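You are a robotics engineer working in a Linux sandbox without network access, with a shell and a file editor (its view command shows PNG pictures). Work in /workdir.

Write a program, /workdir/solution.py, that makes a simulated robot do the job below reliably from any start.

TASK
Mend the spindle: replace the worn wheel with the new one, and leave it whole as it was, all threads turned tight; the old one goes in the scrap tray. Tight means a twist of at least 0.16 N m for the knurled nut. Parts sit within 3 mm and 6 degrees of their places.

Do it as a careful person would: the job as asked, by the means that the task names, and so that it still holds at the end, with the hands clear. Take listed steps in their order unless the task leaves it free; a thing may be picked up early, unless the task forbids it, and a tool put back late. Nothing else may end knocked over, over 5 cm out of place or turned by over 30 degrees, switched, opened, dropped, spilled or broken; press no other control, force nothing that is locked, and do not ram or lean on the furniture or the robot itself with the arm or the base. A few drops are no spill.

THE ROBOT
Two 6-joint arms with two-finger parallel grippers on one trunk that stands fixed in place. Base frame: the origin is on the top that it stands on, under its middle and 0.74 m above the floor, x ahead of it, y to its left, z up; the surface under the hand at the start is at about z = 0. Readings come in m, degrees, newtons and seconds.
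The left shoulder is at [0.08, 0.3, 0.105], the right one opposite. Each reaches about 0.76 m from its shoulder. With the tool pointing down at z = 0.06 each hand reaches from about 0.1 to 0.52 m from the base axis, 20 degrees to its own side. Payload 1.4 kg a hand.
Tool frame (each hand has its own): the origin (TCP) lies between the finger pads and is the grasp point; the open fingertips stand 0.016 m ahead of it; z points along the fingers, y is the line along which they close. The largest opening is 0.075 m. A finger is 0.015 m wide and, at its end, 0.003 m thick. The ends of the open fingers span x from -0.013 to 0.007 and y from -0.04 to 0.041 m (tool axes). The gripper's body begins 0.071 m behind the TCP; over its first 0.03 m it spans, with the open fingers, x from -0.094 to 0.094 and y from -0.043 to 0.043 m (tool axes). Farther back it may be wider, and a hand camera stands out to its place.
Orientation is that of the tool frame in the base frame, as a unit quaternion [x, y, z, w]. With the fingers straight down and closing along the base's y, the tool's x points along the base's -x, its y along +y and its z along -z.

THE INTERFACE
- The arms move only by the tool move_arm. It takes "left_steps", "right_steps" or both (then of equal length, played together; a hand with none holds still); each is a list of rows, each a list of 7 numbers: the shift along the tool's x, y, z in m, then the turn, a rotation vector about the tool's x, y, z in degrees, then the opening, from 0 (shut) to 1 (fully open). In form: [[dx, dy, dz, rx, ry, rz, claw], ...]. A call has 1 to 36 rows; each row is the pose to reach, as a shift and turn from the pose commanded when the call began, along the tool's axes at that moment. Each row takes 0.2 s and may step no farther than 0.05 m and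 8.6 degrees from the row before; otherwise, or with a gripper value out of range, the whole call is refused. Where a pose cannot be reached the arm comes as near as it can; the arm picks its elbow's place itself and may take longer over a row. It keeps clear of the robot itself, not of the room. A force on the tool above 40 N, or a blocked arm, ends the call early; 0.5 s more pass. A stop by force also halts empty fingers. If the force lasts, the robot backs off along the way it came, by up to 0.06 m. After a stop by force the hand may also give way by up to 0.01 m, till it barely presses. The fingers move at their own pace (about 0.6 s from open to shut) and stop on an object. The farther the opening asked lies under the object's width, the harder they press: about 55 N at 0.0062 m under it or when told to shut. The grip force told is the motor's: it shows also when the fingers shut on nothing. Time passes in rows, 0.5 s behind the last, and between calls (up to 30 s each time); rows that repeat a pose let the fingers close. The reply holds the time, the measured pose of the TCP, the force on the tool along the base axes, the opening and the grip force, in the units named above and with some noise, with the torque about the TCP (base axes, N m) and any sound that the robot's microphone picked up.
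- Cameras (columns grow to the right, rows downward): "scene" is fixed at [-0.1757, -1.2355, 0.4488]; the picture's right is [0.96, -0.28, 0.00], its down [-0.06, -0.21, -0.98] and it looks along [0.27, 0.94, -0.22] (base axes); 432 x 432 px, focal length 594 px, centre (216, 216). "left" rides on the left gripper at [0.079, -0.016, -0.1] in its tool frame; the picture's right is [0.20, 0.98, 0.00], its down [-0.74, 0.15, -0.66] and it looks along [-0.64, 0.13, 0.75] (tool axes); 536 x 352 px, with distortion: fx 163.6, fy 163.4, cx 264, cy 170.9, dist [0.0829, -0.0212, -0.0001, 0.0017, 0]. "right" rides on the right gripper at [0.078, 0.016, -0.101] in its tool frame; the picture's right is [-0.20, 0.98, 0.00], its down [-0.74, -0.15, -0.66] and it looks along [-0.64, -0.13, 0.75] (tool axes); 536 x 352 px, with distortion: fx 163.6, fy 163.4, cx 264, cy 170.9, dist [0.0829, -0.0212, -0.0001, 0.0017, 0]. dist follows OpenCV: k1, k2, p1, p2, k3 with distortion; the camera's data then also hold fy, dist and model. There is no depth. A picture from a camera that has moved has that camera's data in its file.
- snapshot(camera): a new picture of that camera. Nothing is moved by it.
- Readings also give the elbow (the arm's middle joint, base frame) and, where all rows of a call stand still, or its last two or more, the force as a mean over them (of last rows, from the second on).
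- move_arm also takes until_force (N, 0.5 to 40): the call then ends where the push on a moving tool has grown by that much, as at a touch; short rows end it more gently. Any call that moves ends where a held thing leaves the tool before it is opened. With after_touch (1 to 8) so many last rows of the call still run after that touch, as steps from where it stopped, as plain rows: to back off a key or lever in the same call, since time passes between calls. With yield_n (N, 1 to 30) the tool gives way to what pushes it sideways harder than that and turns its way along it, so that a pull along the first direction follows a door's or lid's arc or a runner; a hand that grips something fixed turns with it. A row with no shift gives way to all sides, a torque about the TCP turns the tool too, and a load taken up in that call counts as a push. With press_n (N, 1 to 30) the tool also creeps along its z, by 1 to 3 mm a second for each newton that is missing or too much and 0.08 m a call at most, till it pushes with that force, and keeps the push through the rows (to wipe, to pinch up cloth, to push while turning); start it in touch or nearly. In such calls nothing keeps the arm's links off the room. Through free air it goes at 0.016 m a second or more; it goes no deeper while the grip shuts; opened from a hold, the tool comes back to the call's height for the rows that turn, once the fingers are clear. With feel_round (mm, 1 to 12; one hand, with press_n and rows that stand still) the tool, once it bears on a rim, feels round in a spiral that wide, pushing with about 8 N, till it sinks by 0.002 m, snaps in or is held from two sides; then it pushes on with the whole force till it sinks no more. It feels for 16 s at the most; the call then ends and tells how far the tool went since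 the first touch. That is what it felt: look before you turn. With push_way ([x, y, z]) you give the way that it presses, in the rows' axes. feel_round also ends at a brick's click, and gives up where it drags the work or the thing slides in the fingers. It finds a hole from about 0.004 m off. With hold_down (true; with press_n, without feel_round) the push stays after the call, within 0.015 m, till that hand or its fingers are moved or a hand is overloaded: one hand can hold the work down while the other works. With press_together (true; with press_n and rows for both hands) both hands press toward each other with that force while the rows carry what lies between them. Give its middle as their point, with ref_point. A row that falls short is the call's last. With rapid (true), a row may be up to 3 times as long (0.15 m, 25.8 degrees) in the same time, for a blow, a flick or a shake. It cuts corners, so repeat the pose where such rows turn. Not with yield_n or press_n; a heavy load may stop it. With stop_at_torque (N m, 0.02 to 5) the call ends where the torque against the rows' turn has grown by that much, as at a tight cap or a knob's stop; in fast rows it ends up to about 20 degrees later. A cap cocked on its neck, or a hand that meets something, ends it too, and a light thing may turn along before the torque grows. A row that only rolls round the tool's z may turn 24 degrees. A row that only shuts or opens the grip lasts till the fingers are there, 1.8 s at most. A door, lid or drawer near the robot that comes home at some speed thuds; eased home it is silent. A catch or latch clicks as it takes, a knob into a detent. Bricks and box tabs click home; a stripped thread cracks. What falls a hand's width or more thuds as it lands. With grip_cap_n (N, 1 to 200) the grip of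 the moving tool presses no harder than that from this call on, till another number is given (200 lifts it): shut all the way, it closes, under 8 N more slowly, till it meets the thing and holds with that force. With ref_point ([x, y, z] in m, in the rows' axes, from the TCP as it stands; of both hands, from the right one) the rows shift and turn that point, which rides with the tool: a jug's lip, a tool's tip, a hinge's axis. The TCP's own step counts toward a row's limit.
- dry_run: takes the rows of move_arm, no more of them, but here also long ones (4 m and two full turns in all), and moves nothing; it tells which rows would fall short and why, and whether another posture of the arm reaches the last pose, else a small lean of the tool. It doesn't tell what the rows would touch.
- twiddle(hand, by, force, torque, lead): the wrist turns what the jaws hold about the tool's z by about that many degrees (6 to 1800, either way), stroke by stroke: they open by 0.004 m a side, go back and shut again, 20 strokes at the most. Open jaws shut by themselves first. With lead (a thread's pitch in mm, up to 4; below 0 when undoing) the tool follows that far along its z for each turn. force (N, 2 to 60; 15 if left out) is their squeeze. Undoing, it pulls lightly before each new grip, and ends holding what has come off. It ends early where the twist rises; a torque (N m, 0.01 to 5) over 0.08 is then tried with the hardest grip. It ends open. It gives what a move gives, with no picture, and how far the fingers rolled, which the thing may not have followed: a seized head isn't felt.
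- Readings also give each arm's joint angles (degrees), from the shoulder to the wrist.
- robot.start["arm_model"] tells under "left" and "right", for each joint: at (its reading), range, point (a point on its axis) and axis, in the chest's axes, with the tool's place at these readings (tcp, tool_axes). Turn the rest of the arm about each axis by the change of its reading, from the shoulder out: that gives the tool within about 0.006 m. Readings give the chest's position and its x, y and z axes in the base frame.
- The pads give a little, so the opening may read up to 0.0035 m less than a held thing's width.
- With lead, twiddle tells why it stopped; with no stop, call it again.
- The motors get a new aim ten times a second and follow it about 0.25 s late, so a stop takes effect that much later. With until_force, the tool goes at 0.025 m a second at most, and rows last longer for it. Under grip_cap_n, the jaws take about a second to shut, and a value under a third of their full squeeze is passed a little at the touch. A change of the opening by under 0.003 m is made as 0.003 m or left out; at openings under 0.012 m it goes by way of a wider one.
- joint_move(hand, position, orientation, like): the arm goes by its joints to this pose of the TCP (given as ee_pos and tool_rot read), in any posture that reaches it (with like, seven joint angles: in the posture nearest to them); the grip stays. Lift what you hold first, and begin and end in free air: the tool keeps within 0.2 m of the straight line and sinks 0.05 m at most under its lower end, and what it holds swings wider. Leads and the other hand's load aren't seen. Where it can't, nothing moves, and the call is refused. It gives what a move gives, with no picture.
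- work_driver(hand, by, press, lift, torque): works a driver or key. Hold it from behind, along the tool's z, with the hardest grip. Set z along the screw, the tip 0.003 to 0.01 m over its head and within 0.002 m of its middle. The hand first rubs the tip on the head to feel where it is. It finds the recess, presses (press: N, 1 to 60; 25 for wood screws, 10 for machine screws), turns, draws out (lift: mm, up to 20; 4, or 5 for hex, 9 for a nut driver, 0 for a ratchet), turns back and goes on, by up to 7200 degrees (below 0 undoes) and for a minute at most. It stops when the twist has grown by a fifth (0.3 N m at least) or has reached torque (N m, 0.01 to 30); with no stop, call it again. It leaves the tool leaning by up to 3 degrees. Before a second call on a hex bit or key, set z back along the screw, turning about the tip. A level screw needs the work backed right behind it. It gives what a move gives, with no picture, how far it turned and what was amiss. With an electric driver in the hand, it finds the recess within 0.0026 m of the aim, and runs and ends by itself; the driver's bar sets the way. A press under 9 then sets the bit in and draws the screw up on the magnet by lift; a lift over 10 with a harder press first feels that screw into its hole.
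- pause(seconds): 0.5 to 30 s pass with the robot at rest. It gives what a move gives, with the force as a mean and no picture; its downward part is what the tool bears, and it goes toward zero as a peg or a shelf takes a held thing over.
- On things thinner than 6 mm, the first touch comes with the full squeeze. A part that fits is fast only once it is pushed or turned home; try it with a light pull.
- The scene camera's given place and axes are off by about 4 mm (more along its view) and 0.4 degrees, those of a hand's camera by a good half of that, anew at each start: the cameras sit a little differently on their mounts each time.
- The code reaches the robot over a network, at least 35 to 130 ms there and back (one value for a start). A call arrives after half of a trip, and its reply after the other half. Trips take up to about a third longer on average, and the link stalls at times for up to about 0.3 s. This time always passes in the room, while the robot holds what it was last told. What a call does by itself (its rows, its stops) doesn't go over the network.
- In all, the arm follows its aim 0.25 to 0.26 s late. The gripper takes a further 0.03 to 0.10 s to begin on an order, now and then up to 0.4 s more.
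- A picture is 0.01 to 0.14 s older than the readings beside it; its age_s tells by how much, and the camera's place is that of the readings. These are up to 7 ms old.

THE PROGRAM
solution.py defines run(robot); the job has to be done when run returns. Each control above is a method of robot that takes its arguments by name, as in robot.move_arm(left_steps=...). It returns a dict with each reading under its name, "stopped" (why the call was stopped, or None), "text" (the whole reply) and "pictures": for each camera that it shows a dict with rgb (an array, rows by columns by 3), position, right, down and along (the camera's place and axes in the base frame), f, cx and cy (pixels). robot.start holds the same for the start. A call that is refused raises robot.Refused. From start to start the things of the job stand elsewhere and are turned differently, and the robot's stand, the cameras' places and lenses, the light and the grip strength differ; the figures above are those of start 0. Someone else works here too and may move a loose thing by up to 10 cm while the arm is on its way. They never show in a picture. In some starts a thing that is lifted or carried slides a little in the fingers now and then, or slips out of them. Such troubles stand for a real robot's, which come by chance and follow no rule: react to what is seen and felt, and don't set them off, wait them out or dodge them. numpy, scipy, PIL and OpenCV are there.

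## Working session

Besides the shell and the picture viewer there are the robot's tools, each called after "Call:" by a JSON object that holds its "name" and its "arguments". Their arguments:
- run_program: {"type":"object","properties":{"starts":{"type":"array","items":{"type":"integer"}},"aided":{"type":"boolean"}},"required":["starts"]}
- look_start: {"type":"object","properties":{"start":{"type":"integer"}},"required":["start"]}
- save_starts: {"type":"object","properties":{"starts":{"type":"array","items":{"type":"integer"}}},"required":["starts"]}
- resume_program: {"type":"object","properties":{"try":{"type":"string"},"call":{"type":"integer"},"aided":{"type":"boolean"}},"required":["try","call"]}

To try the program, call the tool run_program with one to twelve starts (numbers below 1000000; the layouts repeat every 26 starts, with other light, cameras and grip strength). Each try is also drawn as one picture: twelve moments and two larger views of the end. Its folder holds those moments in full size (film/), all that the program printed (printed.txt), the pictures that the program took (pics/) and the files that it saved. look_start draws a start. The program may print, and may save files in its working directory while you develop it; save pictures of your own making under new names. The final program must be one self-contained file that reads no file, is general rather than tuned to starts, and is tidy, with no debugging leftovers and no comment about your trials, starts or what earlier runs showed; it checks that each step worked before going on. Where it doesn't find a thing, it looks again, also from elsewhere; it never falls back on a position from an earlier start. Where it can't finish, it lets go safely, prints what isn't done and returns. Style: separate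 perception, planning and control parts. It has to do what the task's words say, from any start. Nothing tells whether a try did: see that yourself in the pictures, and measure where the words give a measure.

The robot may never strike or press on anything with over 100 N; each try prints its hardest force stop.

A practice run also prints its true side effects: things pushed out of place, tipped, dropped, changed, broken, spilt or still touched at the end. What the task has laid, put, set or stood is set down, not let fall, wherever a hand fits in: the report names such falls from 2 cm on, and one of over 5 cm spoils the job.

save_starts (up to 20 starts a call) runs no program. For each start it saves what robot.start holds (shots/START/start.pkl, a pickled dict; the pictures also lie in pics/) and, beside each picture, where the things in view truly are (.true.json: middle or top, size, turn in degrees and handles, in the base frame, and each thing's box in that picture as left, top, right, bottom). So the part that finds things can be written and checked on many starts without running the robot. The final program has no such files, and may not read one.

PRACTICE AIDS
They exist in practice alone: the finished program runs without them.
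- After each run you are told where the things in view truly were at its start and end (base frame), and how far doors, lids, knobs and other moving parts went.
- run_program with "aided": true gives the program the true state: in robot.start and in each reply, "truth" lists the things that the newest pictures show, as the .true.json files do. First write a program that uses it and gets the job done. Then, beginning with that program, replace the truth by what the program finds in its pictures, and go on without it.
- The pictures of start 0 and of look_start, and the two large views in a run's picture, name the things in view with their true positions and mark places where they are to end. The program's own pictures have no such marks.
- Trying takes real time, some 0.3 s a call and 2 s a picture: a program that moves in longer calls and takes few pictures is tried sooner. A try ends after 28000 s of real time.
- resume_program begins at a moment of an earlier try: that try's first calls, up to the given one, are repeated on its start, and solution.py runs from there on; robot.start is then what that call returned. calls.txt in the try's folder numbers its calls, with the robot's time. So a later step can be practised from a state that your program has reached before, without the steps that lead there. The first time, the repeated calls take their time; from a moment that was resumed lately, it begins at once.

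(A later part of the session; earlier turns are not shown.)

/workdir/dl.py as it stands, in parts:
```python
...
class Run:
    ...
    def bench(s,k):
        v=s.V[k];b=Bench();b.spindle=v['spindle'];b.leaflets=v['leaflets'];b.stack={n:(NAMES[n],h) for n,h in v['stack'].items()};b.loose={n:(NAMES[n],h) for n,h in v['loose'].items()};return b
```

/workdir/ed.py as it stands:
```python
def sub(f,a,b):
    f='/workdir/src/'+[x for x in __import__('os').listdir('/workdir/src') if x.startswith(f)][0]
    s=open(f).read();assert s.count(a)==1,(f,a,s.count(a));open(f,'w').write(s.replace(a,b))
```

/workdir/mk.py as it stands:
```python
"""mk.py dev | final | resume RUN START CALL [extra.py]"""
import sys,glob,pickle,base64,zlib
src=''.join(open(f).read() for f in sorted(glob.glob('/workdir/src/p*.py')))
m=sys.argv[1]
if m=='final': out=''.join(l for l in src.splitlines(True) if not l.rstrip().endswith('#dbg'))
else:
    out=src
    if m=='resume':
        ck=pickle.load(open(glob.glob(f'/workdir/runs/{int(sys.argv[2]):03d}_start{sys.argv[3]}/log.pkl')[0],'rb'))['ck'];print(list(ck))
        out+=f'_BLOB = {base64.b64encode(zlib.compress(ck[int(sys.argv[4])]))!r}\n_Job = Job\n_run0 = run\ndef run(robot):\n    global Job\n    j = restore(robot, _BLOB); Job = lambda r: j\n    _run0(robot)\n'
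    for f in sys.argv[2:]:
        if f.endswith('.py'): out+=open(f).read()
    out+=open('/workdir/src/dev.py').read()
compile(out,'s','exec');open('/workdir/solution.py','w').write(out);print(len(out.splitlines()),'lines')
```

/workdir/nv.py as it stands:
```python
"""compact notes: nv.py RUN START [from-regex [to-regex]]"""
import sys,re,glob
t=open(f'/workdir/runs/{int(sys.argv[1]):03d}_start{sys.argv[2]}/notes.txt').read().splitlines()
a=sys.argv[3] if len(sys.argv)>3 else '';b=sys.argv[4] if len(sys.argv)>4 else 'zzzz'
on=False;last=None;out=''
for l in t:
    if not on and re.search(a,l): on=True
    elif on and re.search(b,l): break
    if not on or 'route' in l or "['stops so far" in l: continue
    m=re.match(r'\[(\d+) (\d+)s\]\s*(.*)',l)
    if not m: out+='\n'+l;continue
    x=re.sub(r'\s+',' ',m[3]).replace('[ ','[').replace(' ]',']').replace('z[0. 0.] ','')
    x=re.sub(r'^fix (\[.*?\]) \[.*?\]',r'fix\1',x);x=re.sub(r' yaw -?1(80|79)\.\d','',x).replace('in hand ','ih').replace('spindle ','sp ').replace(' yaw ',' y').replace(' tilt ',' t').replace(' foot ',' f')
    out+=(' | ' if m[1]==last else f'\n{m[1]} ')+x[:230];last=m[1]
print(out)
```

```bash
cd /workdir && python3 - <<'E'
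from ed import sub
sub('p5','''    and `lost` the points near which things have to be looked for again.
''','''    and `lost` the points near which things have to be looked for again. `setbacks` counts those of the present step.
''')
sub('p5','''        self.lost = {}

''','''        self.lost = {}
        self.setbacks = 0
        self.random = np.random.default_rng(0)

    def variation(self):
        """A random part for a plan's score, so that a plan which keeps failing gives way to others."""
        return self.random.uniform(-1, 1) * np.clip(0.1 * (self.setbacks - 2), 0, 0.3)

''')
sub('p5','''                scores[k] -= abs(path[0][5]) / 200
''','''                scores[k] -= abs(path[0][5]) / 200 + abs(hand.bench.variation())
''')
sub('p5','''            found.append((scores.max() - 0.1 * rank, tool @ hand.held))
''','''            found.append((scores.max() - 0.1 * rank + bench.variation(), tool @ hand.held))
''')
sub('p5','''                plans.append((score, hand, tool))
''','''                plans.append((score + bench.variation(), hand, tool))
''')
sub('p8','''        for _ in range(12):
            try:
''','''        for attempt in range(12):
            self.bench.setbacks = attempt
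            try:
''')
E
python3 mk.py final && python3 lint.py && awk 'length>120{print FNR}' solution.py; OMP_NUM_THREADS=1 python3 sim.py 3 .7 1 19; python3 mk.py dev
cat runs/02[79]_*/notes.txt runs/03[257]_*/notes.txt | grep -B1 -E "STEP .* spindle|real" | grep -oP "on spindle \K\D+ [\d.]+ \d+ \[.*?\]" | sed -E 's/ [0-9.]+ [0-9]+ \[.* ([0-9.]+) *\]/ \1/' | sort -k1,1 -k2,3n | awk '{k=$1; if(!(k in lo)) lo[k]=$NF; if($NF<lo[k])lo[k]=$NF; if($NF>hi[k])hi[k]=$NF} END{for(k in lo) print k,lo[k],hi[k]}'
```

```text
2083 lines
never loaded {'_', 'run'}
edges {'eye'}
undefined set()
1 ok guR20 mv(gu 0.35,-0.43) n120 nuR17 mv(nu 0.44,-0.38) flR6 woR18 mv(tr 0.21,0.28) <hand does not get to the tray.> woL25 mv(ne 0.33,-0.26) neR21 flR36 nuR17 n120 guR119 top0.15 c307 19s
19 ok guR20 mv(gu 0.28,-0.31) n120 nuR17 flR6 mv(fl 0.46,-0.43) woL18 mv(tr 0.29,0.17) mv(ne 0.04,-0.16) neR13 flR36 nuR32 n120 guR46 top0.15 c265 15s
2170 lines
flange 106. 107.
nut 120.3 121.3
new 72.2 74.7
```

Call:
{"name": "run_program", "arguments": {"starts": [123,124,125,126,127,128,129,130,131,132,133,134]}}

```text
start 123: the program ran to its end; ended at 725 s after 421 calls; force stops 0; side effects: none; picture: runs/038_start123/film.png
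truly, at the start (base frame, m): new wheel middle [0.094, -0.094, 0.016], turned -157.0 degrees; wheel flange middle [0.2, -0.07, 0.113], turned -90.0 degrees; wheel guard middle [0.2, -0.07, 0.117], turned -90.0 degrees; knurled nut middle [0.2, -0.07, 0.127], turned -90.0 degrees; worn wheel middle [0.2, -0.07, 0.09], turned -90.0 degrees; scrap top [0.231, 0.223, 0.004], turned -71.0 degrees; scrap tray middle [0.231, 0.223, 0.015], turned -71.0 degrees; leaflet middle [0.49, 0.013, 0.133], turned -99.0 degrees; lid knob middle [0.15, 0.52, 0.01], turned -90.0 degrees; tumbler lid middle [0.22, 0.665, 0.011], turned -90.0 degrees; bowl nut middle [0.035, 0.52, 0.014], turned -90.0 degrees
truly, at the end (base frame, m): new wheel middle [0.2, -0.07, 0.09], turned 133.0 degrees; wheel flange middle [0.2, -0.07, 0.113], turned -90.0 degrees; wheel guard middle [0.2, -0.07, 0.117], turned -90.0 degrees; knurled nut middle [0.2, -0.07, 0.127], turned -47.0 degrees; worn wheel middle [0.239, 0.229, 0.02], turned -80.0 degrees; scrap top [0.231, 0.223, 0.004], turned -71.0 degrees; lid knob middle [0.15, 0.52, 0.01], turned -90.0 degrees; guide pillar middle [0.099, -0.595, 0.053], turned -90.0 degrees; guide pillar middle [0.051, -0.595, 0.053], turned -90.0 degrees; bowl nut middle [0.035, 0.52, 0.014], turned -90.0 degrees; punch middle [0.099, -0.64, 0.034], turned -90.0 degrees; scrap tray middle [0.231, 0.223, 0.015], turned -71.0 degrees; die bush middle [0.18, -0.65, 0.011], turned -90.0 degrees; die spring middle [0.245, -0.665, 0.015], turned -90.0 degrees; tumbler lid middle [0.22, 0.665, 0.011], turned -90.0 degrees; punch middle [0.051, -0.64, 0.034], turned -90.0 degrees
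The new wheel is on, the nut is tight, the guard is back and the worn wheel lies in the scrap tray.

start 124: the program ran to its end; ended at 723 s after 417 calls; force stops 0; side effects: none; picture: runs/038_start124/film.png
truly, at the start (base frame, m): new wheel middle [0.212, -0.169, 0.016], turned 125.0 degrees; wheel flange middle [0.2, -0.02, 0.113], turned -90.0 degrees; wheel guard middle [0.2, -0.02, 0.117], turned -90.0 degrees; knurled nut middle [0.2, -0.02, 0.127], turned -90.0 degrees; worn wheel middle [0.2, -0.02, 0.09], turned -90.0 degrees; scrap top [0.194, 0.172, 0.004], turned -112.0 degrees; scrap tray middle [0.194, 0.172, 0.015], turned -112.0 degrees; leaflet middle [0.472, 0.097, 0.133], turned -76.0 degrees; die spring middle [0.245, -0.615, 0.015], turned -90.0 degrees; die bush middle [0.18, -0.6, 0.011], turned -90.0 degrees; guide pillar middle [0.099, -0.545, 0.053], turned -90.0 degrees; tumbler lid middle [0.22, 0.715, 0.011], turned -90.0 degrees
truly, at the end (base frame, m): new wheel middle [0.2, -0.02, 0.09], turned 155.0 degrees; wheel flange middle [0.2, -0.02, 0.113], turned -90.0 degrees; wheel guard middle [0.2, -0.02, 0.117], turned -90.0 degrees; knurled nut middle [0.2, -0.02, 0.127], turned -47.0 degrees; worn wheel middle [0.193, 0.176, 0.02], turned -89.0 degrees; scrap top [0.194, 0.172, 0.004], turned -112.0 degrees; guide pillar middle [0.099, -0.545, 0.053], turned -90.0 degrees; guide pillar middle [0.051, -0.545, 0.053], turned -90.0 degrees; punch middle [0.099, -0.59, 0.034], turned -90.0 degrees; die bush middle [0.18, -0.6, 0.011], turned -90.0 degrees; die spring middle [0.245, -0.615, 0.015], turned -90.0 degrees; punch middle [0.051, -0.59, 0.034], turned -90.0 degrees; white tool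 block middle [0.075, -0.62, 0.013], turned -90.0 degrees; scrap tray middle [0.194, 0.172, 0.015], turned -112.0 degrees
The new wheel is on, the nut is tight, the guard is back and the worn wheel lies in the scrap tray.

start 125: the program ran to its end; ended at 746 s after 415 calls; force stops 0; side effects: none; picture: runs/038_start125/film.png
truly, at the start (base frame, m): new wheel middle [0.178, -0.221, 0.016], turned 87.0 degrees; wheel flange middle [0.2, -0.07, 0.113], turned -90.0 degrees; wheel guard middle [0.2, -0.07, 0.117], turned -90.0 degrees; worn wheel middle [0.2, -0.07, 0.09], turned -90.0 degrees; scrap top [0.217, 0.181, 0.004], turned -119.0 degrees; leaflet middle [0.46, -0.167, 0.133], turned -74.0 degrees; scrap tray middle [0.217, 0.181, 0.015], turned -119.0 degrees; guide pillar middle [0.099, -0.595, 0.053], turned -90.0 degrees; die spring middle [0.245, -0.665, 0.015], turned -90.0 degrees; die bush middle [0.18, -0.65, 0.011], turned -90.0 degrees; guide pillar middle [0.051, -0.595, 0.053], turned -90.0 degrees; punch middle [0.099, -0.64, 0.034], turned -90.0 degrees; tumbler lid middle [0.22, 0.665, 0.011], turned -90.0 degrees; punch middle [0.051, -0.64, 0.034], turned -90.0 degrees
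truly, at the end (base frame, m): new wheel middle [0.2, -0.07, 0.09], turned 157.0 degrees; wheel flange middle [0.2, -0.07, 0.113], turned -91.0 degrees; wheel guard middle [0.2, -0.07, 0.117], turned -90.0 degrees; worn wheel middle [0.217, 0.186, 0.02], turned -80.0 degrees; guide pillar middle [0.099, -0.595, 0.053], turned -90.0 degrees; guide pillar middle [0.051, -0.595, 0.053], turned -90.0 degrees; punch middle [0.099, -0.64, 0.034], turned -90.0 degrees; die bush middle [0.18, -0.65, 0.011], turned -90.0 degrees; die spring middle [0.245, -0.665, 0.015], turned -90.0 degrees; punch middle [0.051, -0.64, 0.034], turned -90.0 degrees; scrap tray middle [0.217, 0.181, 0.015], turned -119.0 degrees; white tool block middle [0.075, -0.67, 0.013], turned -90.0 degrees; leaflet middle [0.46, -0.167, 0.133], turned -74.0 degrees
The new wheel is on, the nut is tight, the guard is back and the worn wheel lies in the scrap tray.

start 126: the program ran to its end; ended at 781 s after 450 calls; force stops 0; side effects: none; picture: runs/038_start126/film.png
truly, at the start (base frame, m): new wheel middle [0.183, -0.359, 0.016], turned -45.0 degrees; wheel flange middle [0.2, -0.17, 0.113], turned -90.0 degrees; wheel guard middle [0.2, -0.17, 0.117], turned -90.0 degrees; worn wheel middle [0.2, -0.17, 0.09], turned -90.0 degrees; scrap top [0.183, 0.056, 0.004], turned -91.0 degrees; leaflet middle [0.446, -0.204, 0.133], turned -90.0 degrees; scrap tray middle [0.183, 0.056, 0.015], turned -91.0 degrees; tumbler lid middle [0.22, 0.565, 0.011], turned -90.0 degrees
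truly, at the end (base frame, m): new wheel middle [0.2, -0.17, 0.09], turned 46.0 degrees; wheel flange middle [0.2, -0.17, 0.113], turned -91.0 degrees; wheel guard middle [0.2, -0.17, 0.117], turned -90.0 degrees; worn wheel middle [0.185, 0.059, 0.02], turned -90.0 degrees; scrap top [0.183, 0.056, 0.004], turned -91.0 degrees; guide pillar middle [0.099, -0.695, 0.053], turned -90.0 degrees; guide pillar middle [0.051, -0.695, 0.053], turned -90.0 degrees; leaflet middle [0.446, -0.204, 0.133], turned -90.0 degrees; die bush middle [0.18, -0.75, 0.011], turned -90.0 degrees; die spring middle [0.245, -0.765, 0.015], turned -90.0 degrees; punch middle [0.051, -0.74, 0.034], turned -90.0 degrees; white tool block middle [0.075, -0.77, 0.013], turned -90.0 degrees; scrap tray middle [0.183, 0.056, 0.015], turned -91.0 degrees
Trouble: the new wheel does not go on the spindle in this grip.
The new wheel is on, the nut is tight, the guard is back and the worn wheel lies in the scrap tray.

start 127: the program ran to its end; ended at 759 s after 432 calls; force stops 0; side effects: none; picture: runs/038_start127/film.png
truly, at the start (base frame, m): new wheel middle [0.229, -0.405, 0.016], turned 53.0 degrees; wheel flange middle [0.2, -0.17, 0.113], turned -90.0 degrees; wheel guard middle [0.2, -0.17, 0.117], turned -90.0 degrees; worn wheel middle [0.2, -0.17, 0.09], turned -90.0 degrees; scrap top [0.152, 0.047, 0.004], turned -89.0 degrees; leaflet middle [0.419, -0.083, 0.133], turned -92.0 degrees; tumbler lid middle [0.22, 0.565, 0.011], turned -90.0 degrees; scrap tray middle [0.152, 0.047, 0.015], turned -89.0 degrees
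truly, at the end (base frame, m): new wheel middle [0.2, -0.17, 0.09], turned 123.0 degrees; wheel flange middle [0.2, -0.17, 0.113], turned -90.0 degrees; wheel guard middle [0.2, -0.17, 0.117], turned -90.0 degrees; worn wheel middle [0.153, 0.048, 0.02], turned -57.0 degrees; scrap top [0.152, 0.047, 0.004], turned -89.0 degrees; guide pillar middle [0.099, -0.695, 0.053], turned -90.0 degrees; guide pillar middle [0.051, -0.695, 0.053], turned -90.0 degrees; die bush middle [0.18, -0.75, 0.011], turned -90.0 degrees; punch middle [0.051, -0.74, 0.034], turned -90.0 degrees; die spring middle [0.245, -0.765, 0.015], turned -90.0 degrees; white tool block middle [0.075, -0.77, 0.013], turned -90.0 degrees; leaflet middle [0.419, -0.083, 0.133], turned -92.0 degrees
The new wheel is on, the nut is tight, the guard is back and the worn wheel lies in the scrap tray.

start 128: the program ran to its end; ended at 724 s after 417 calls; force stops 0; side effects: none; picture: runs/038_start128/film.png
truly, at the start (base frame, m): new wheel middle [0.177, -0.456, 0.016], turned -6.0 degrees; wheel guard middle [0.2, -0.17, 0.117], turned -90.0 degrees; worn wheel middle [0.2, -0.17, 0.09], turned -90.0 degrees; scrap top [0.342, 0.087, 0.004], turned -66.0 degrees; leaflet middle [0.464, -0.268, 0.133], turned -93.0 degrees; scrap tray middle [0.342, 0.087, 0.015], turned -66.0 degrees; tumbler lid middle [0.22, 0.565, 0.011], turned -90.0 degrees
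truly, at the end (base frame, m): new wheel middle [0.2, -0.17, 0.09], turned 104.0 degrees; wheel guard middle [0.2, -0.17, 0.117], turned -90.0 degrees; worn wheel middle [0.344, 0.089, 0.02], turned -79.0 degrees; scrap top [0.342, 0.087, 0.004], turned -66.0 degrees; guide pillar middle [0.099, -0.695, 0.053], turned -90.0 degrees; guide pillar middle [0.051, -0.695, 0.053], turned -90.0 degrees; leaflet middle [0.464, -0.268, 0.133], turned -93.0 degrees; die bush middle [0.18, -0.75, 0.011], turned -90.0 degrees; punch middle [0.051, -0.74, 0.034], turned -90.0 degrees; die spring middle [0.245, -0.765, 0.015], turned -90.0 degrees; white tool block middle [0.075, -0.77, 0.013], turned -90.0 degrees; scrap tray middle [0.342, 0.087, 0.015], turned -66.0 degrees
The new wheel is on, the nut is tight, the guard is back and the worn wheel lies in the scrap tray.

start 129: the program ran to its end; ended at 749 s after 412 calls; force stops 0; side effects: none; picture: runs/038_start129/film.png
truly, at the start (base frame, m): new wheel middle [0.107, 0.071, 0.016], turned -124.0 degrees; wheel flange middle [0.2, 0.08, 0.113], turned -90.0 degrees; wheel guard middle [0.2, 0.08, 0.117], turned -90.0 degrees; knurled nut middle [0.2, 0.08, 0.127], turned -90.0 degrees; worn wheel middle [0.2, 0.08, 0.09], turned -90.0 degrees; scrap top [0.332, 0.31, 0.004], turned -101.0 degrees; scrap tray middle [0.332, 0.31, 0.015], turned -101.0 degrees; leaflet middle [0.491, -0.033, 0.133], turned -91.0 degrees; die spring middle [0.245, -0.515, 0.015], turned -90.0 degrees
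truly, at the end (base frame, m): new wheel middle [0.2, 0.08, 0.09], turned -53.0 degrees; wheel flange middle [0.2, 0.08, 0.113], turned -90.0 degrees; wheel guard middle [0.2, 0.08, 0.117], turned -90.0 degrees; knurled nut middle [0.2, 0.08, 0.127], turned -46.0 degrees; worn wheel middle [0.333, 0.309, 0.02], turned -31.0 degrees; guide pillar middle [0.099, -0.445, 0.053], turned -90.0 degrees; punch middle [0.099, -0.49, 0.034], turned -90.0 degrees; die bush middle [0.18, -0.5, 0.011], turned -90.0 degrees; die spring middle [0.245, -0.515, 0.015], turned -90.0 degrees; punch middle [0.051, -0.49, 0.034], turned -90.0 degrees; white tool block middle [0.075, -0.52, 0.013], turned -90.0 degrees; scrap tray middle [0.332, 0.31, 0.015], turned -101.0 degrees; lid knob middle [0.15, 0.67, 0.01], turned -90.0 degrees; bowl nut middle [0.035, 0.67, 0.014], turned -90.0 degrees; thick washer middle [0.035, 0.735, 0.017], turned -90.0 degrees; coil spring middle [0.035, 0.78, 0.027], turned -90.0 degrees
The new wheel is on, the nut is tight, the guard is back and the worn wheel lies in the scrap tray.

start 130: the program ran to its end; ended at 745 s after 424 calls; force stops 0; side effects: none; picture: runs/038_start130/film.png
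truly, at the start (base frame, m): new wheel middle [0.228, -0.289, 0.016], turned 14.0 degrees; wheel flange middle [0.2, -0.17, 0.113], turned -90.0 degrees; wheel guard middle [0.2, -0.17, 0.117], turned -90.0 degrees; knurled nut middle [0.2, -0.17, 0.127], turned -90.0 degrees; worn wheel middle [0.2, -0.17, 0.09], turned -90.0 degrees; scrap top [0.136, 0.083, 0.004], turned -90.0 degrees; leaflet middle [0.391, -0.245, 0.133], turned -85.0 degrees; lid knob middle [0.15, 0.42, 0.01], turned -90.0 degrees; tumbler lid middle [0.22, 0.565, 0.011], turned -90.0 degrees; scrap tray middle [0.136, 0.083, 0.015], turned -90.0 degrees; guide pillar middle [0.099, -0.695, 0.053], turned -90.0 degrees; guide pillar middle [0.051, -0.695, 0.053], turned -90.0 degrees; die bush middle [0.18, -0.75, 0.011], turned -90.0 degrees; die spring middle [0.245, -0.765, 0.015], turned -90.0 degrees; punch middle [0.099, -0.74, 0.034], turned -90.0 degrees; punch middle [0.051, -0.74, 0.034], turned -90.0 degrees
truly, at the end (base frame, m): new wheel middle [0.2, -0.17, 0.09], turned -36.0 degrees; wheel flange middle [0.2, -0.17, 0.113], turned -89.0 degrees; wheel guard middle [0.2, -0.17, 0.117], turned -90.0 degrees; knurled nut middle [0.2, -0.17, 0.127], turned -48.0 degrees; worn wheel middle [0.137, 0.086, 0.02], turned -49.0 degrees; scrap top [0.136, 0.083, 0.004], turned -90.0 degrees; lid knob middle [0.15, 0.42, 0.01], turned -90.0 degrees; leaflet middle [0.391, -0.245, 0.133], turned -85.0 degrees; guide pillar middle [0.099, -0.695, 0.053], turned -90.0 degrees; guide pillar middle [0.051, -0.695, 0.053], turned -90.0 degrees; punch middle [0.099, -0.74, 0.034], turned -90.0 degrees; die bush middle [0.18, -0.75, 0.011], turned -90.0 degrees; punch middle [0.051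, -0.74, 0.034], turned -90.0 degrees; die spring middle [0.245, -0.765, 0.015], turned -90.0 degrees; white tool block middle [0.075, -0.77, 0.013], turned -90.0 degrees; scrap tray middle [0.136, 0.083, 0.015], turned -90.0 degrees
The new wheel is on, the nut is tight, the guard is back and the worn wheel lies in the scrap tray.

start 131: the program ran to its end; ended at 804 s after 457 calls; force stops 0; side effects: none; picture: runs/038_start131/film.png
truly, at the start (base frame, m): new wheel middle [0.294, -0.287, 0.016], turned -103.0 degrees; wheel flange middle [0.2, -0.07, 0.113], turned -90.0 degrees; wheel guard middle [0.2, -0.07, 0.117], turned -90.0 degrees; worn wheel middle [0.2, -0.07, 0.09], turned -90.0 degrees; scrap top [0.197, 0.185, 0.004], turned -101.0 degrees; scrap tray middle [0.197, 0.185, 0.015], turned -101.0 degrees; leaflet middle [0.419, -0.002, 0.133], turned -90.0 degrees; die spring middle [0.245, -0.665, 0.015], turned -90.0 degrees; die bush middle [0.18, -0.65, 0.011], turned -90.0 degrees
truly, at the end (base frame, m): new wheel middle [0.2, -0.07, 0.09], turned -43.0 degrees; wheel flange middle [0.2, -0.07, 0.113], turned -178.0 degrees; wheel guard middle [0.2, -0.07, 0.117], turned -90.0 degrees; worn wheel middle [0.194, 0.187, 0.02], turned -80.0 degrees; guide pillar middle [0.099, -0.595, 0.053], turned -90.0 degrees; guide pillar middle [0.051, -0.595, 0.053], turned -90.0 degrees; punch middle [0.099, -0.64, 0.034], turned -90.0 degrees; die bush middle [0.18, -0.65, 0.011], turned -90.0 degrees; die spring middle [0.245, -0.665, 0.015], turned -90.0 degrees; punch middle [0.051, -0.64, 0.034], turned -90.0 degrees; scrap tray middle [0.197, 0.185, 0.015], turned -101.0 degrees; white tool block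 middle [0.075, -0.67, 0.013], turned -90.0 degrees
Trouble: the flange does not go on the spindle in this grip.
The new wheel is on, the nut is tight, the guard is back and the worn wheel lies in the scrap tray.

start 132: the program ran to its end; ended at 755 s after 424 calls; force stops 0; side effects: none; picture: runs/038_start132/film.png
truly, at the start (base frame, m): new wheel middle [0.166, -0.238, 0.016], turned 6.0 degrees; wheel flange middle [0.2, -0.07, 0.113], turned -90.0 degrees; wheel guard middle [0.2, -0.07, 0.117], turned -90.0 degrees; worn wheel middle [0.2, -0.07, 0.09], turned -90.0 degrees; scrap top [0.185, 0.134, 0.004], turned -78.0 degrees; scrap tray middle [0.185, 0.134, 0.015], turned -78.0 degrees; leaflet middle [0.474, -0.009, 0.133], turned -91.0 degrees; die spring middle [0.245, -0.665, 0.015], turned -90.0 degrees; guide pillar middle [0.099, -0.595, 0.053], turned -90.0 degrees
truly, at the end (base frame, m): new wheel middle [0.2, -0.07, 0.09], turned 76.0 degrees; wheel flange middle [0.2, -0.07, 0.113], turned -90.0 degrees; wheel guard middle [0.2, -0.07, 0.117], turned -90.0 degrees; worn wheel middle [0.187, 0.136, 0.02], turned -80.0 degrees; guide pillar middle [0.099, -0.595, 0.053], turned -90.0 degrees; guide pillar middle [0.051, -0.595, 0.053], turned -90.0 degrees; punch middle [0.099, -0.64, 0.034], turned -90.0 degrees; die bush middle [0.18, -0.65, 0.011], turned -90.0 degrees; punch middle [0.051, -0.64, 0.034], turned -90.0 degrees; die spring middle [0.245, -0.665, 0.015], turned -90.0 degrees; white tool block middle [0.075, -0.67, 0.013], turned -90.0 degrees; scrap tray middle [0.185, 0.134, 0.015], turned -78.0 degrees
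The new wheel is on, the nut is tight, the guard is back and the worn wheel lies in the scrap tray.

start 133: the program ran to its end; ended at 709 s after 416 calls; force stops 0; side effects: none; picture: runs/038_start133/film.png
truly, at the start (base frame, m): new wheel middle [0.234, -0.323, 0.016], turned 156.0 degrees; wheel flange middle [0.2, -0.17, 0.113], turned -90.0 degrees; wheel guard middle [0.2, -0.17, 0.117], turned -90.0 degrees; knurled nut middle [0.2, -0.17, 0.127], turned -90.0 degrees; worn wheel middle [0.2, -0.17, 0.09], turned -90.0 degrees; scrap top [0.122, 0.056, 0.004], turned -92.0 degrees; leaflet middle [0.487, -0.186, 0.133], turned -101.0 degrees; lid knob middle [0.15, 0.42, 0.01], turned -90.0 degrees; tumbler lid middle [0.22, 0.565, 0.011], turned -90.0 degrees; scrap tray middle [0.122, 0.056, 0.015], turned -92.0 degrees
truly, at the end (base frame, m): new wheel middle [0.2, -0.17, 0.09], turned 166.0 degrees; wheel flange middle [0.2, -0.17, 0.113], turned -79.0 degrees; wheel guard middle [0.2, -0.17, 0.117], turned -90.0 degrees; knurled nut middle [0.2, -0.17, 0.127], turned -44.0 degrees; worn wheel middle [0.121, 0.061, 0.02], turned -60.0 degrees; scrap top [0.122, 0.056, 0.004], turned -92.0 degrees; lid knob middle [0.15, 0.42, 0.01], turned -90.0 degrees; guide pillar middle [0.099, -0.695, 0.053], turned -90.0 degrees; guide pillar middle [0.051, -0.695, 0.053], turned -90.0 degrees; punch middle [0.099, -0.74, 0.034], turned -90.0 degrees; die bush middle [0.18, -0.75, 0.011], turned -90.0 degrees; punch middle [0.051, -0.74, 0.034], turned -90.0 degrees; die spring middle [0.245, -0.765, 0.015], turned -90.0 degrees; white tool block middle [0.075, -0.77, 0.013], turned -90.0 degrees; leaflet middle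 [0.487, -0.186, 0.133], turned -101.0 degrees; scrap tray middle [0.122, 0.056, 0.015], turned -92.0 degrees
The new wheel is on, the nut is tight, the guard is back and the worn wheel lies in the scrap tray.

start 134: the program ran to its end; ended at 763 s after 445 calls; force stops 0; side effects: none; picture: runs/038_start134/film.png
truly, at the start (base frame, m): new wheel middle [0.258, -0.197, 0.016], turned 102.0 degrees; wheel flange middle [0.2, -0.07, 0.113], turned -90.0 degrees; wheel guard middle [0.2, -0.07, 0.117], turned -90.0 degrees; worn wheel middle [0.2, -0.07, 0.09], turned -90.0 degrees; scrap top [0.123, 0.105, 0.004], turned -83.0 degrees; leaflet middle [0.494, -0.047, 0.133], turned -99.0 degrees; lid knob middle [0.15, 0.52, 0.01], turned -90.0 degrees; scrap tray middle [0.123, 0.105, 0.015], turned -83.0 degrees; die spring middle [0.245, -0.665, 0.015], turned -90.0 degrees; die bush middle [0.18, -0.65, 0.011], turned -90.0 degrees; guide pillar middle [0.051, -0.595, 0.053], turned -90.0 degrees; tumbler lid middle [0.22, 0.665, 0.011], turned -90.0 degrees; bowl nut middle [0.035, 0.52, 0.014], turned -90.0 degrees
truly, at the end (base frame, m): wheel flange middle [0.2, -0.07, 0.113], turned -81.0 degrees; wheel guard middle [0.2, -0.07, 0.117], turned -90.0 degrees; worn wheel middle [0.123, 0.113, 0.02], turned -61.0 degrees; scrap top [0.123, 0.105, 0.004], turned -83.0 degrees; lid knob middle [0.15, 0.52, 0.01], turned -90.0 degrees; guide pillar middle [0.099, -0.595, 0.053], turned -90.0 degrees; guide pillar middle [0.051, -0.595, 0.053], turned -90.0 degrees; bowl nut middle [0.035, 0.52, 0.014], turned -90.0 degrees; die bush middle [0.18, -0.65, 0.011], turned -90.0 degrees; punch middle [0.051, -0.64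, 0.034], turned -90.0 degrees; tumbler lid middle [0.22, 0.665, 0.011], turned -90.0 degrees; die spring middle [0.245, -0.665, 0.015], turned -90.0 degrees; spring board middle [0.035, 0.625, 0.01], turned -90.0 degrees; white tool block middle [0.075, -0.67, 0.013], turned -90.0 degrees; scrap tray middle [0.123, 0.105, 0.015], turned -83.0 degrees
The new wheel is on, the nut is tight, the guard is back and the worn wheel lies in the scrap tray.
```

```bash
cd /workdir && cp -r src src_038; python3 nv.py 38 126 "STEP new wheel" "STEP flange" | cut -c1-215 | head -14; echo; python3 nv.py 38 131 "STEP flange spindle" "TROUBLE" | cut -c1-215 | head -24
```

```text
199 STEP new wheel spindle
202 find new wheel [('[139.9 -399.4 36.] z[-34.5 -26.6] y-161.7', 0.91, 71, '')]  | look at new wheel [170.8 -364. 0.] y-0.0 [(0.0, 0)]  | find new wheel [('[139.9 -399.4 36.] z[-34.5 -26.6] y-161.7', 0.91, 71, '')]
205 look at new wheel [131.3 -407.7 0.8] y-161.7 [(1.0, 118)]  | find new wheel [('[131.3 -407.7 0.8] y-0.0', 1.0, 118, ''), ('[131.3 -407.7 0.8] y-161.7', 1.0, 118, '')]  | SHOVE right [100.3 -435.9 41.] z[2.6 14.6
208 look at new wheel [130.3 -411.6 1.5] y-161.7 [(1.0, 172)] 
211 look at new wheel [130.7 -411.3 1.6] y-161.7 [(0.99, 201)] 
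214 ih[(0.98, 160)] | took right 0.0529 [-2.7 -0. 24.5] z[8.4 0.3] 
217 ih[(0.98, 160)] | park [240. -460. 0.] z[0. -0.] y-20.0 0
222 down -0.005 [241.5 -462.2 0.2] z[-0. 0.5] y-20.0 [1.1, -0.6, 4.0]
226 look at new wheel [240.6 -462. 0.9] y-20.0 [(1.0, 173)]  | TROUBLE the new wheel does not go on the sp in this grip
227 STEP new wheel spindle
230 look at new wheel [242.5 -463.3 -0.8] y-20.0 [(1.0, 159)] 
233 look at new wheel [243.6 -463.2 -1.5] y-20.0 [(1.0, 178)] 
239 ih[(0.96, 135)] | took right 0.0533 [4.8 -0.2 23.1] z[-20. 0.5] 


233 STEP flange spindle
236 look at flange [445.9 -303.2 -2.3] y0.2 [(0.76, 79), (0.56, 28)] 
239 find flange [('[496.7 -253.1 -3.1] y0.0', 0.78, 61, '')]  | look at flange [444.8 -303.6 -0.9] y0.2 [(0.0, 0), (0.0, 0)]  | find flange [('[496.7 -253.1 -3.1] y0.0', 0.78, 61, '')] 
242 look at flange [504.6 -254.5 -5.5] y0.0 [(0.75, 81), (0.48, 52)] 
245 look at flange [504.3 -251.5 -8.5] y0.0 [(0.69, 67), (0.47, 47)]  | find flange [('[504.4 -251.5 -8.5] y-0.0', 0.69, 67, ''), ('[504.3 -251.5 -8.5] y-0.0', 0.69, 67, '')] 
251 ih[(0.34, 27), (0.58, 46)] | SLID [8.4 0. 18.4] z[-38.3 0.] -> [7.8 -0.5 30.1] z[-38.4 -0.] | took right 0.025 [7.8 -0.5 30.1] z[-38.4 -0.] 
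254 ih[(0.54, 43), (0.56, 45)] | park [410. -310. 0.] z[-0. -0.] y0.0 0
262 down -0.014 [411.3 -310.7 -8.5] z[-0.5 -0.1] y0.0 [-1.2, -1.0, 3.0]
266 look at flange [406.6 -311.7 -3.] y0.0 [(0.85, 95), (0.61, 33)] 
```

```bash
cd /workdir && ls && wc -l src/*.py && cat mk.py
```

```text
Q.pkl
a1.py
a2.py
a3.py
a4.py
a5.py
a6.py
a7.py
big.txt
ckfix.py
d1.py
d2.py
d3.py
d4.py
dl.py
dm.py
dq.py
dv.py
e.py
ed.py
f1.py
f10.py
f11.py
f12.py
f13.py
f2.py
f3.py
f4.py
f5.py
f6.py
f7.py
f8.py
f9.py
g1.py
g2.py
g3.py
g4.py
g5.py
gv.pkl
h1.py
h2.py
hs.pkl
hv_gua.pkl
kin.py
lint.py
mk.py
mont.py
nv.py
o1
o1.txt
o2
pics
q1.py
q2.py
q3.py
q4.py
q5.py
q6.py
q7.py
q8.py
rs.py
runs
seg.pkl
seg2.pkl
shots
sim.py
simall.sh
simg.py
sl.py
solution.py
src
src_007
src_011
src_013
src_023
src_027
src_033
src_038
st.py
st2.py
st3.py
st4.py
st5.py
st6.py
st7.py
st8.py
start0
t1.py
t10.py
t11.py
t2.py
t3.py
t4.py
t5.py
t6.py
t7.py
t8.py
t9.py
tab.py
v
x_drag.py
x_dry.py
x_flip.py
x_one.py
x_torque.py
x_ud.py
    39 src/base0.py
    60 src/dev.py
    13 src/e1.py
    31 src/e2.py
     9 src/e3.py
    18 src/e4.py
   110 src/p0_head.py
   109 src/p1_solids.py
   149 src/p2_things.py
   231 src/p3_vision.py
   267 src/p4_find.py
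   452 src/p5_plan.py
   241 src/p6_hand.py
   193 src/p7_lookout.py
   358 src/p8_job.py
    77 src/x1.py
  2357 total
"""mk.py dev | final | resume RUN START CALL [extra.py]"""
import sys,glob,pickle,base64,zlib
src=''.join(open(f).read() for f in sorted(glob.glob('/workdir/src/p*.py')))
m=sys.argv[1]
if m=='final': out=''.join(l for l in src.splitlines(True) if not l.rstrip().endswith('#dbg'))
else:
    out=src
    if m=='resume':
        ck=pickle.load(open(glob.glob(f'/workdir/runs/{int(sys.argv[2]):03d}_start{sys.argv[3]}/log.pkl')[0],'rb'))['ck'];print(list(ck))
        out+=f'_BLOB = {base64.b64encode(zlib.compress(ck[int(sys.argv[4])]))!r}\n_Job = Job\n_run0 = run\ndef run(robot):\n    global Job\n    j = restore(robot, _BLOB); Job = lambda r: j\n    _run0(robot)\n'
    for f in sys.argv[2:]:
        if f.endswith('.py'): out+=open(f).read()
    out+=open('/workdir/src/dev.py').read()
compile(out,'s','exec');open('/workdir/solution.py','w').write(out);print(len(out.splitlines()),'lines')
```

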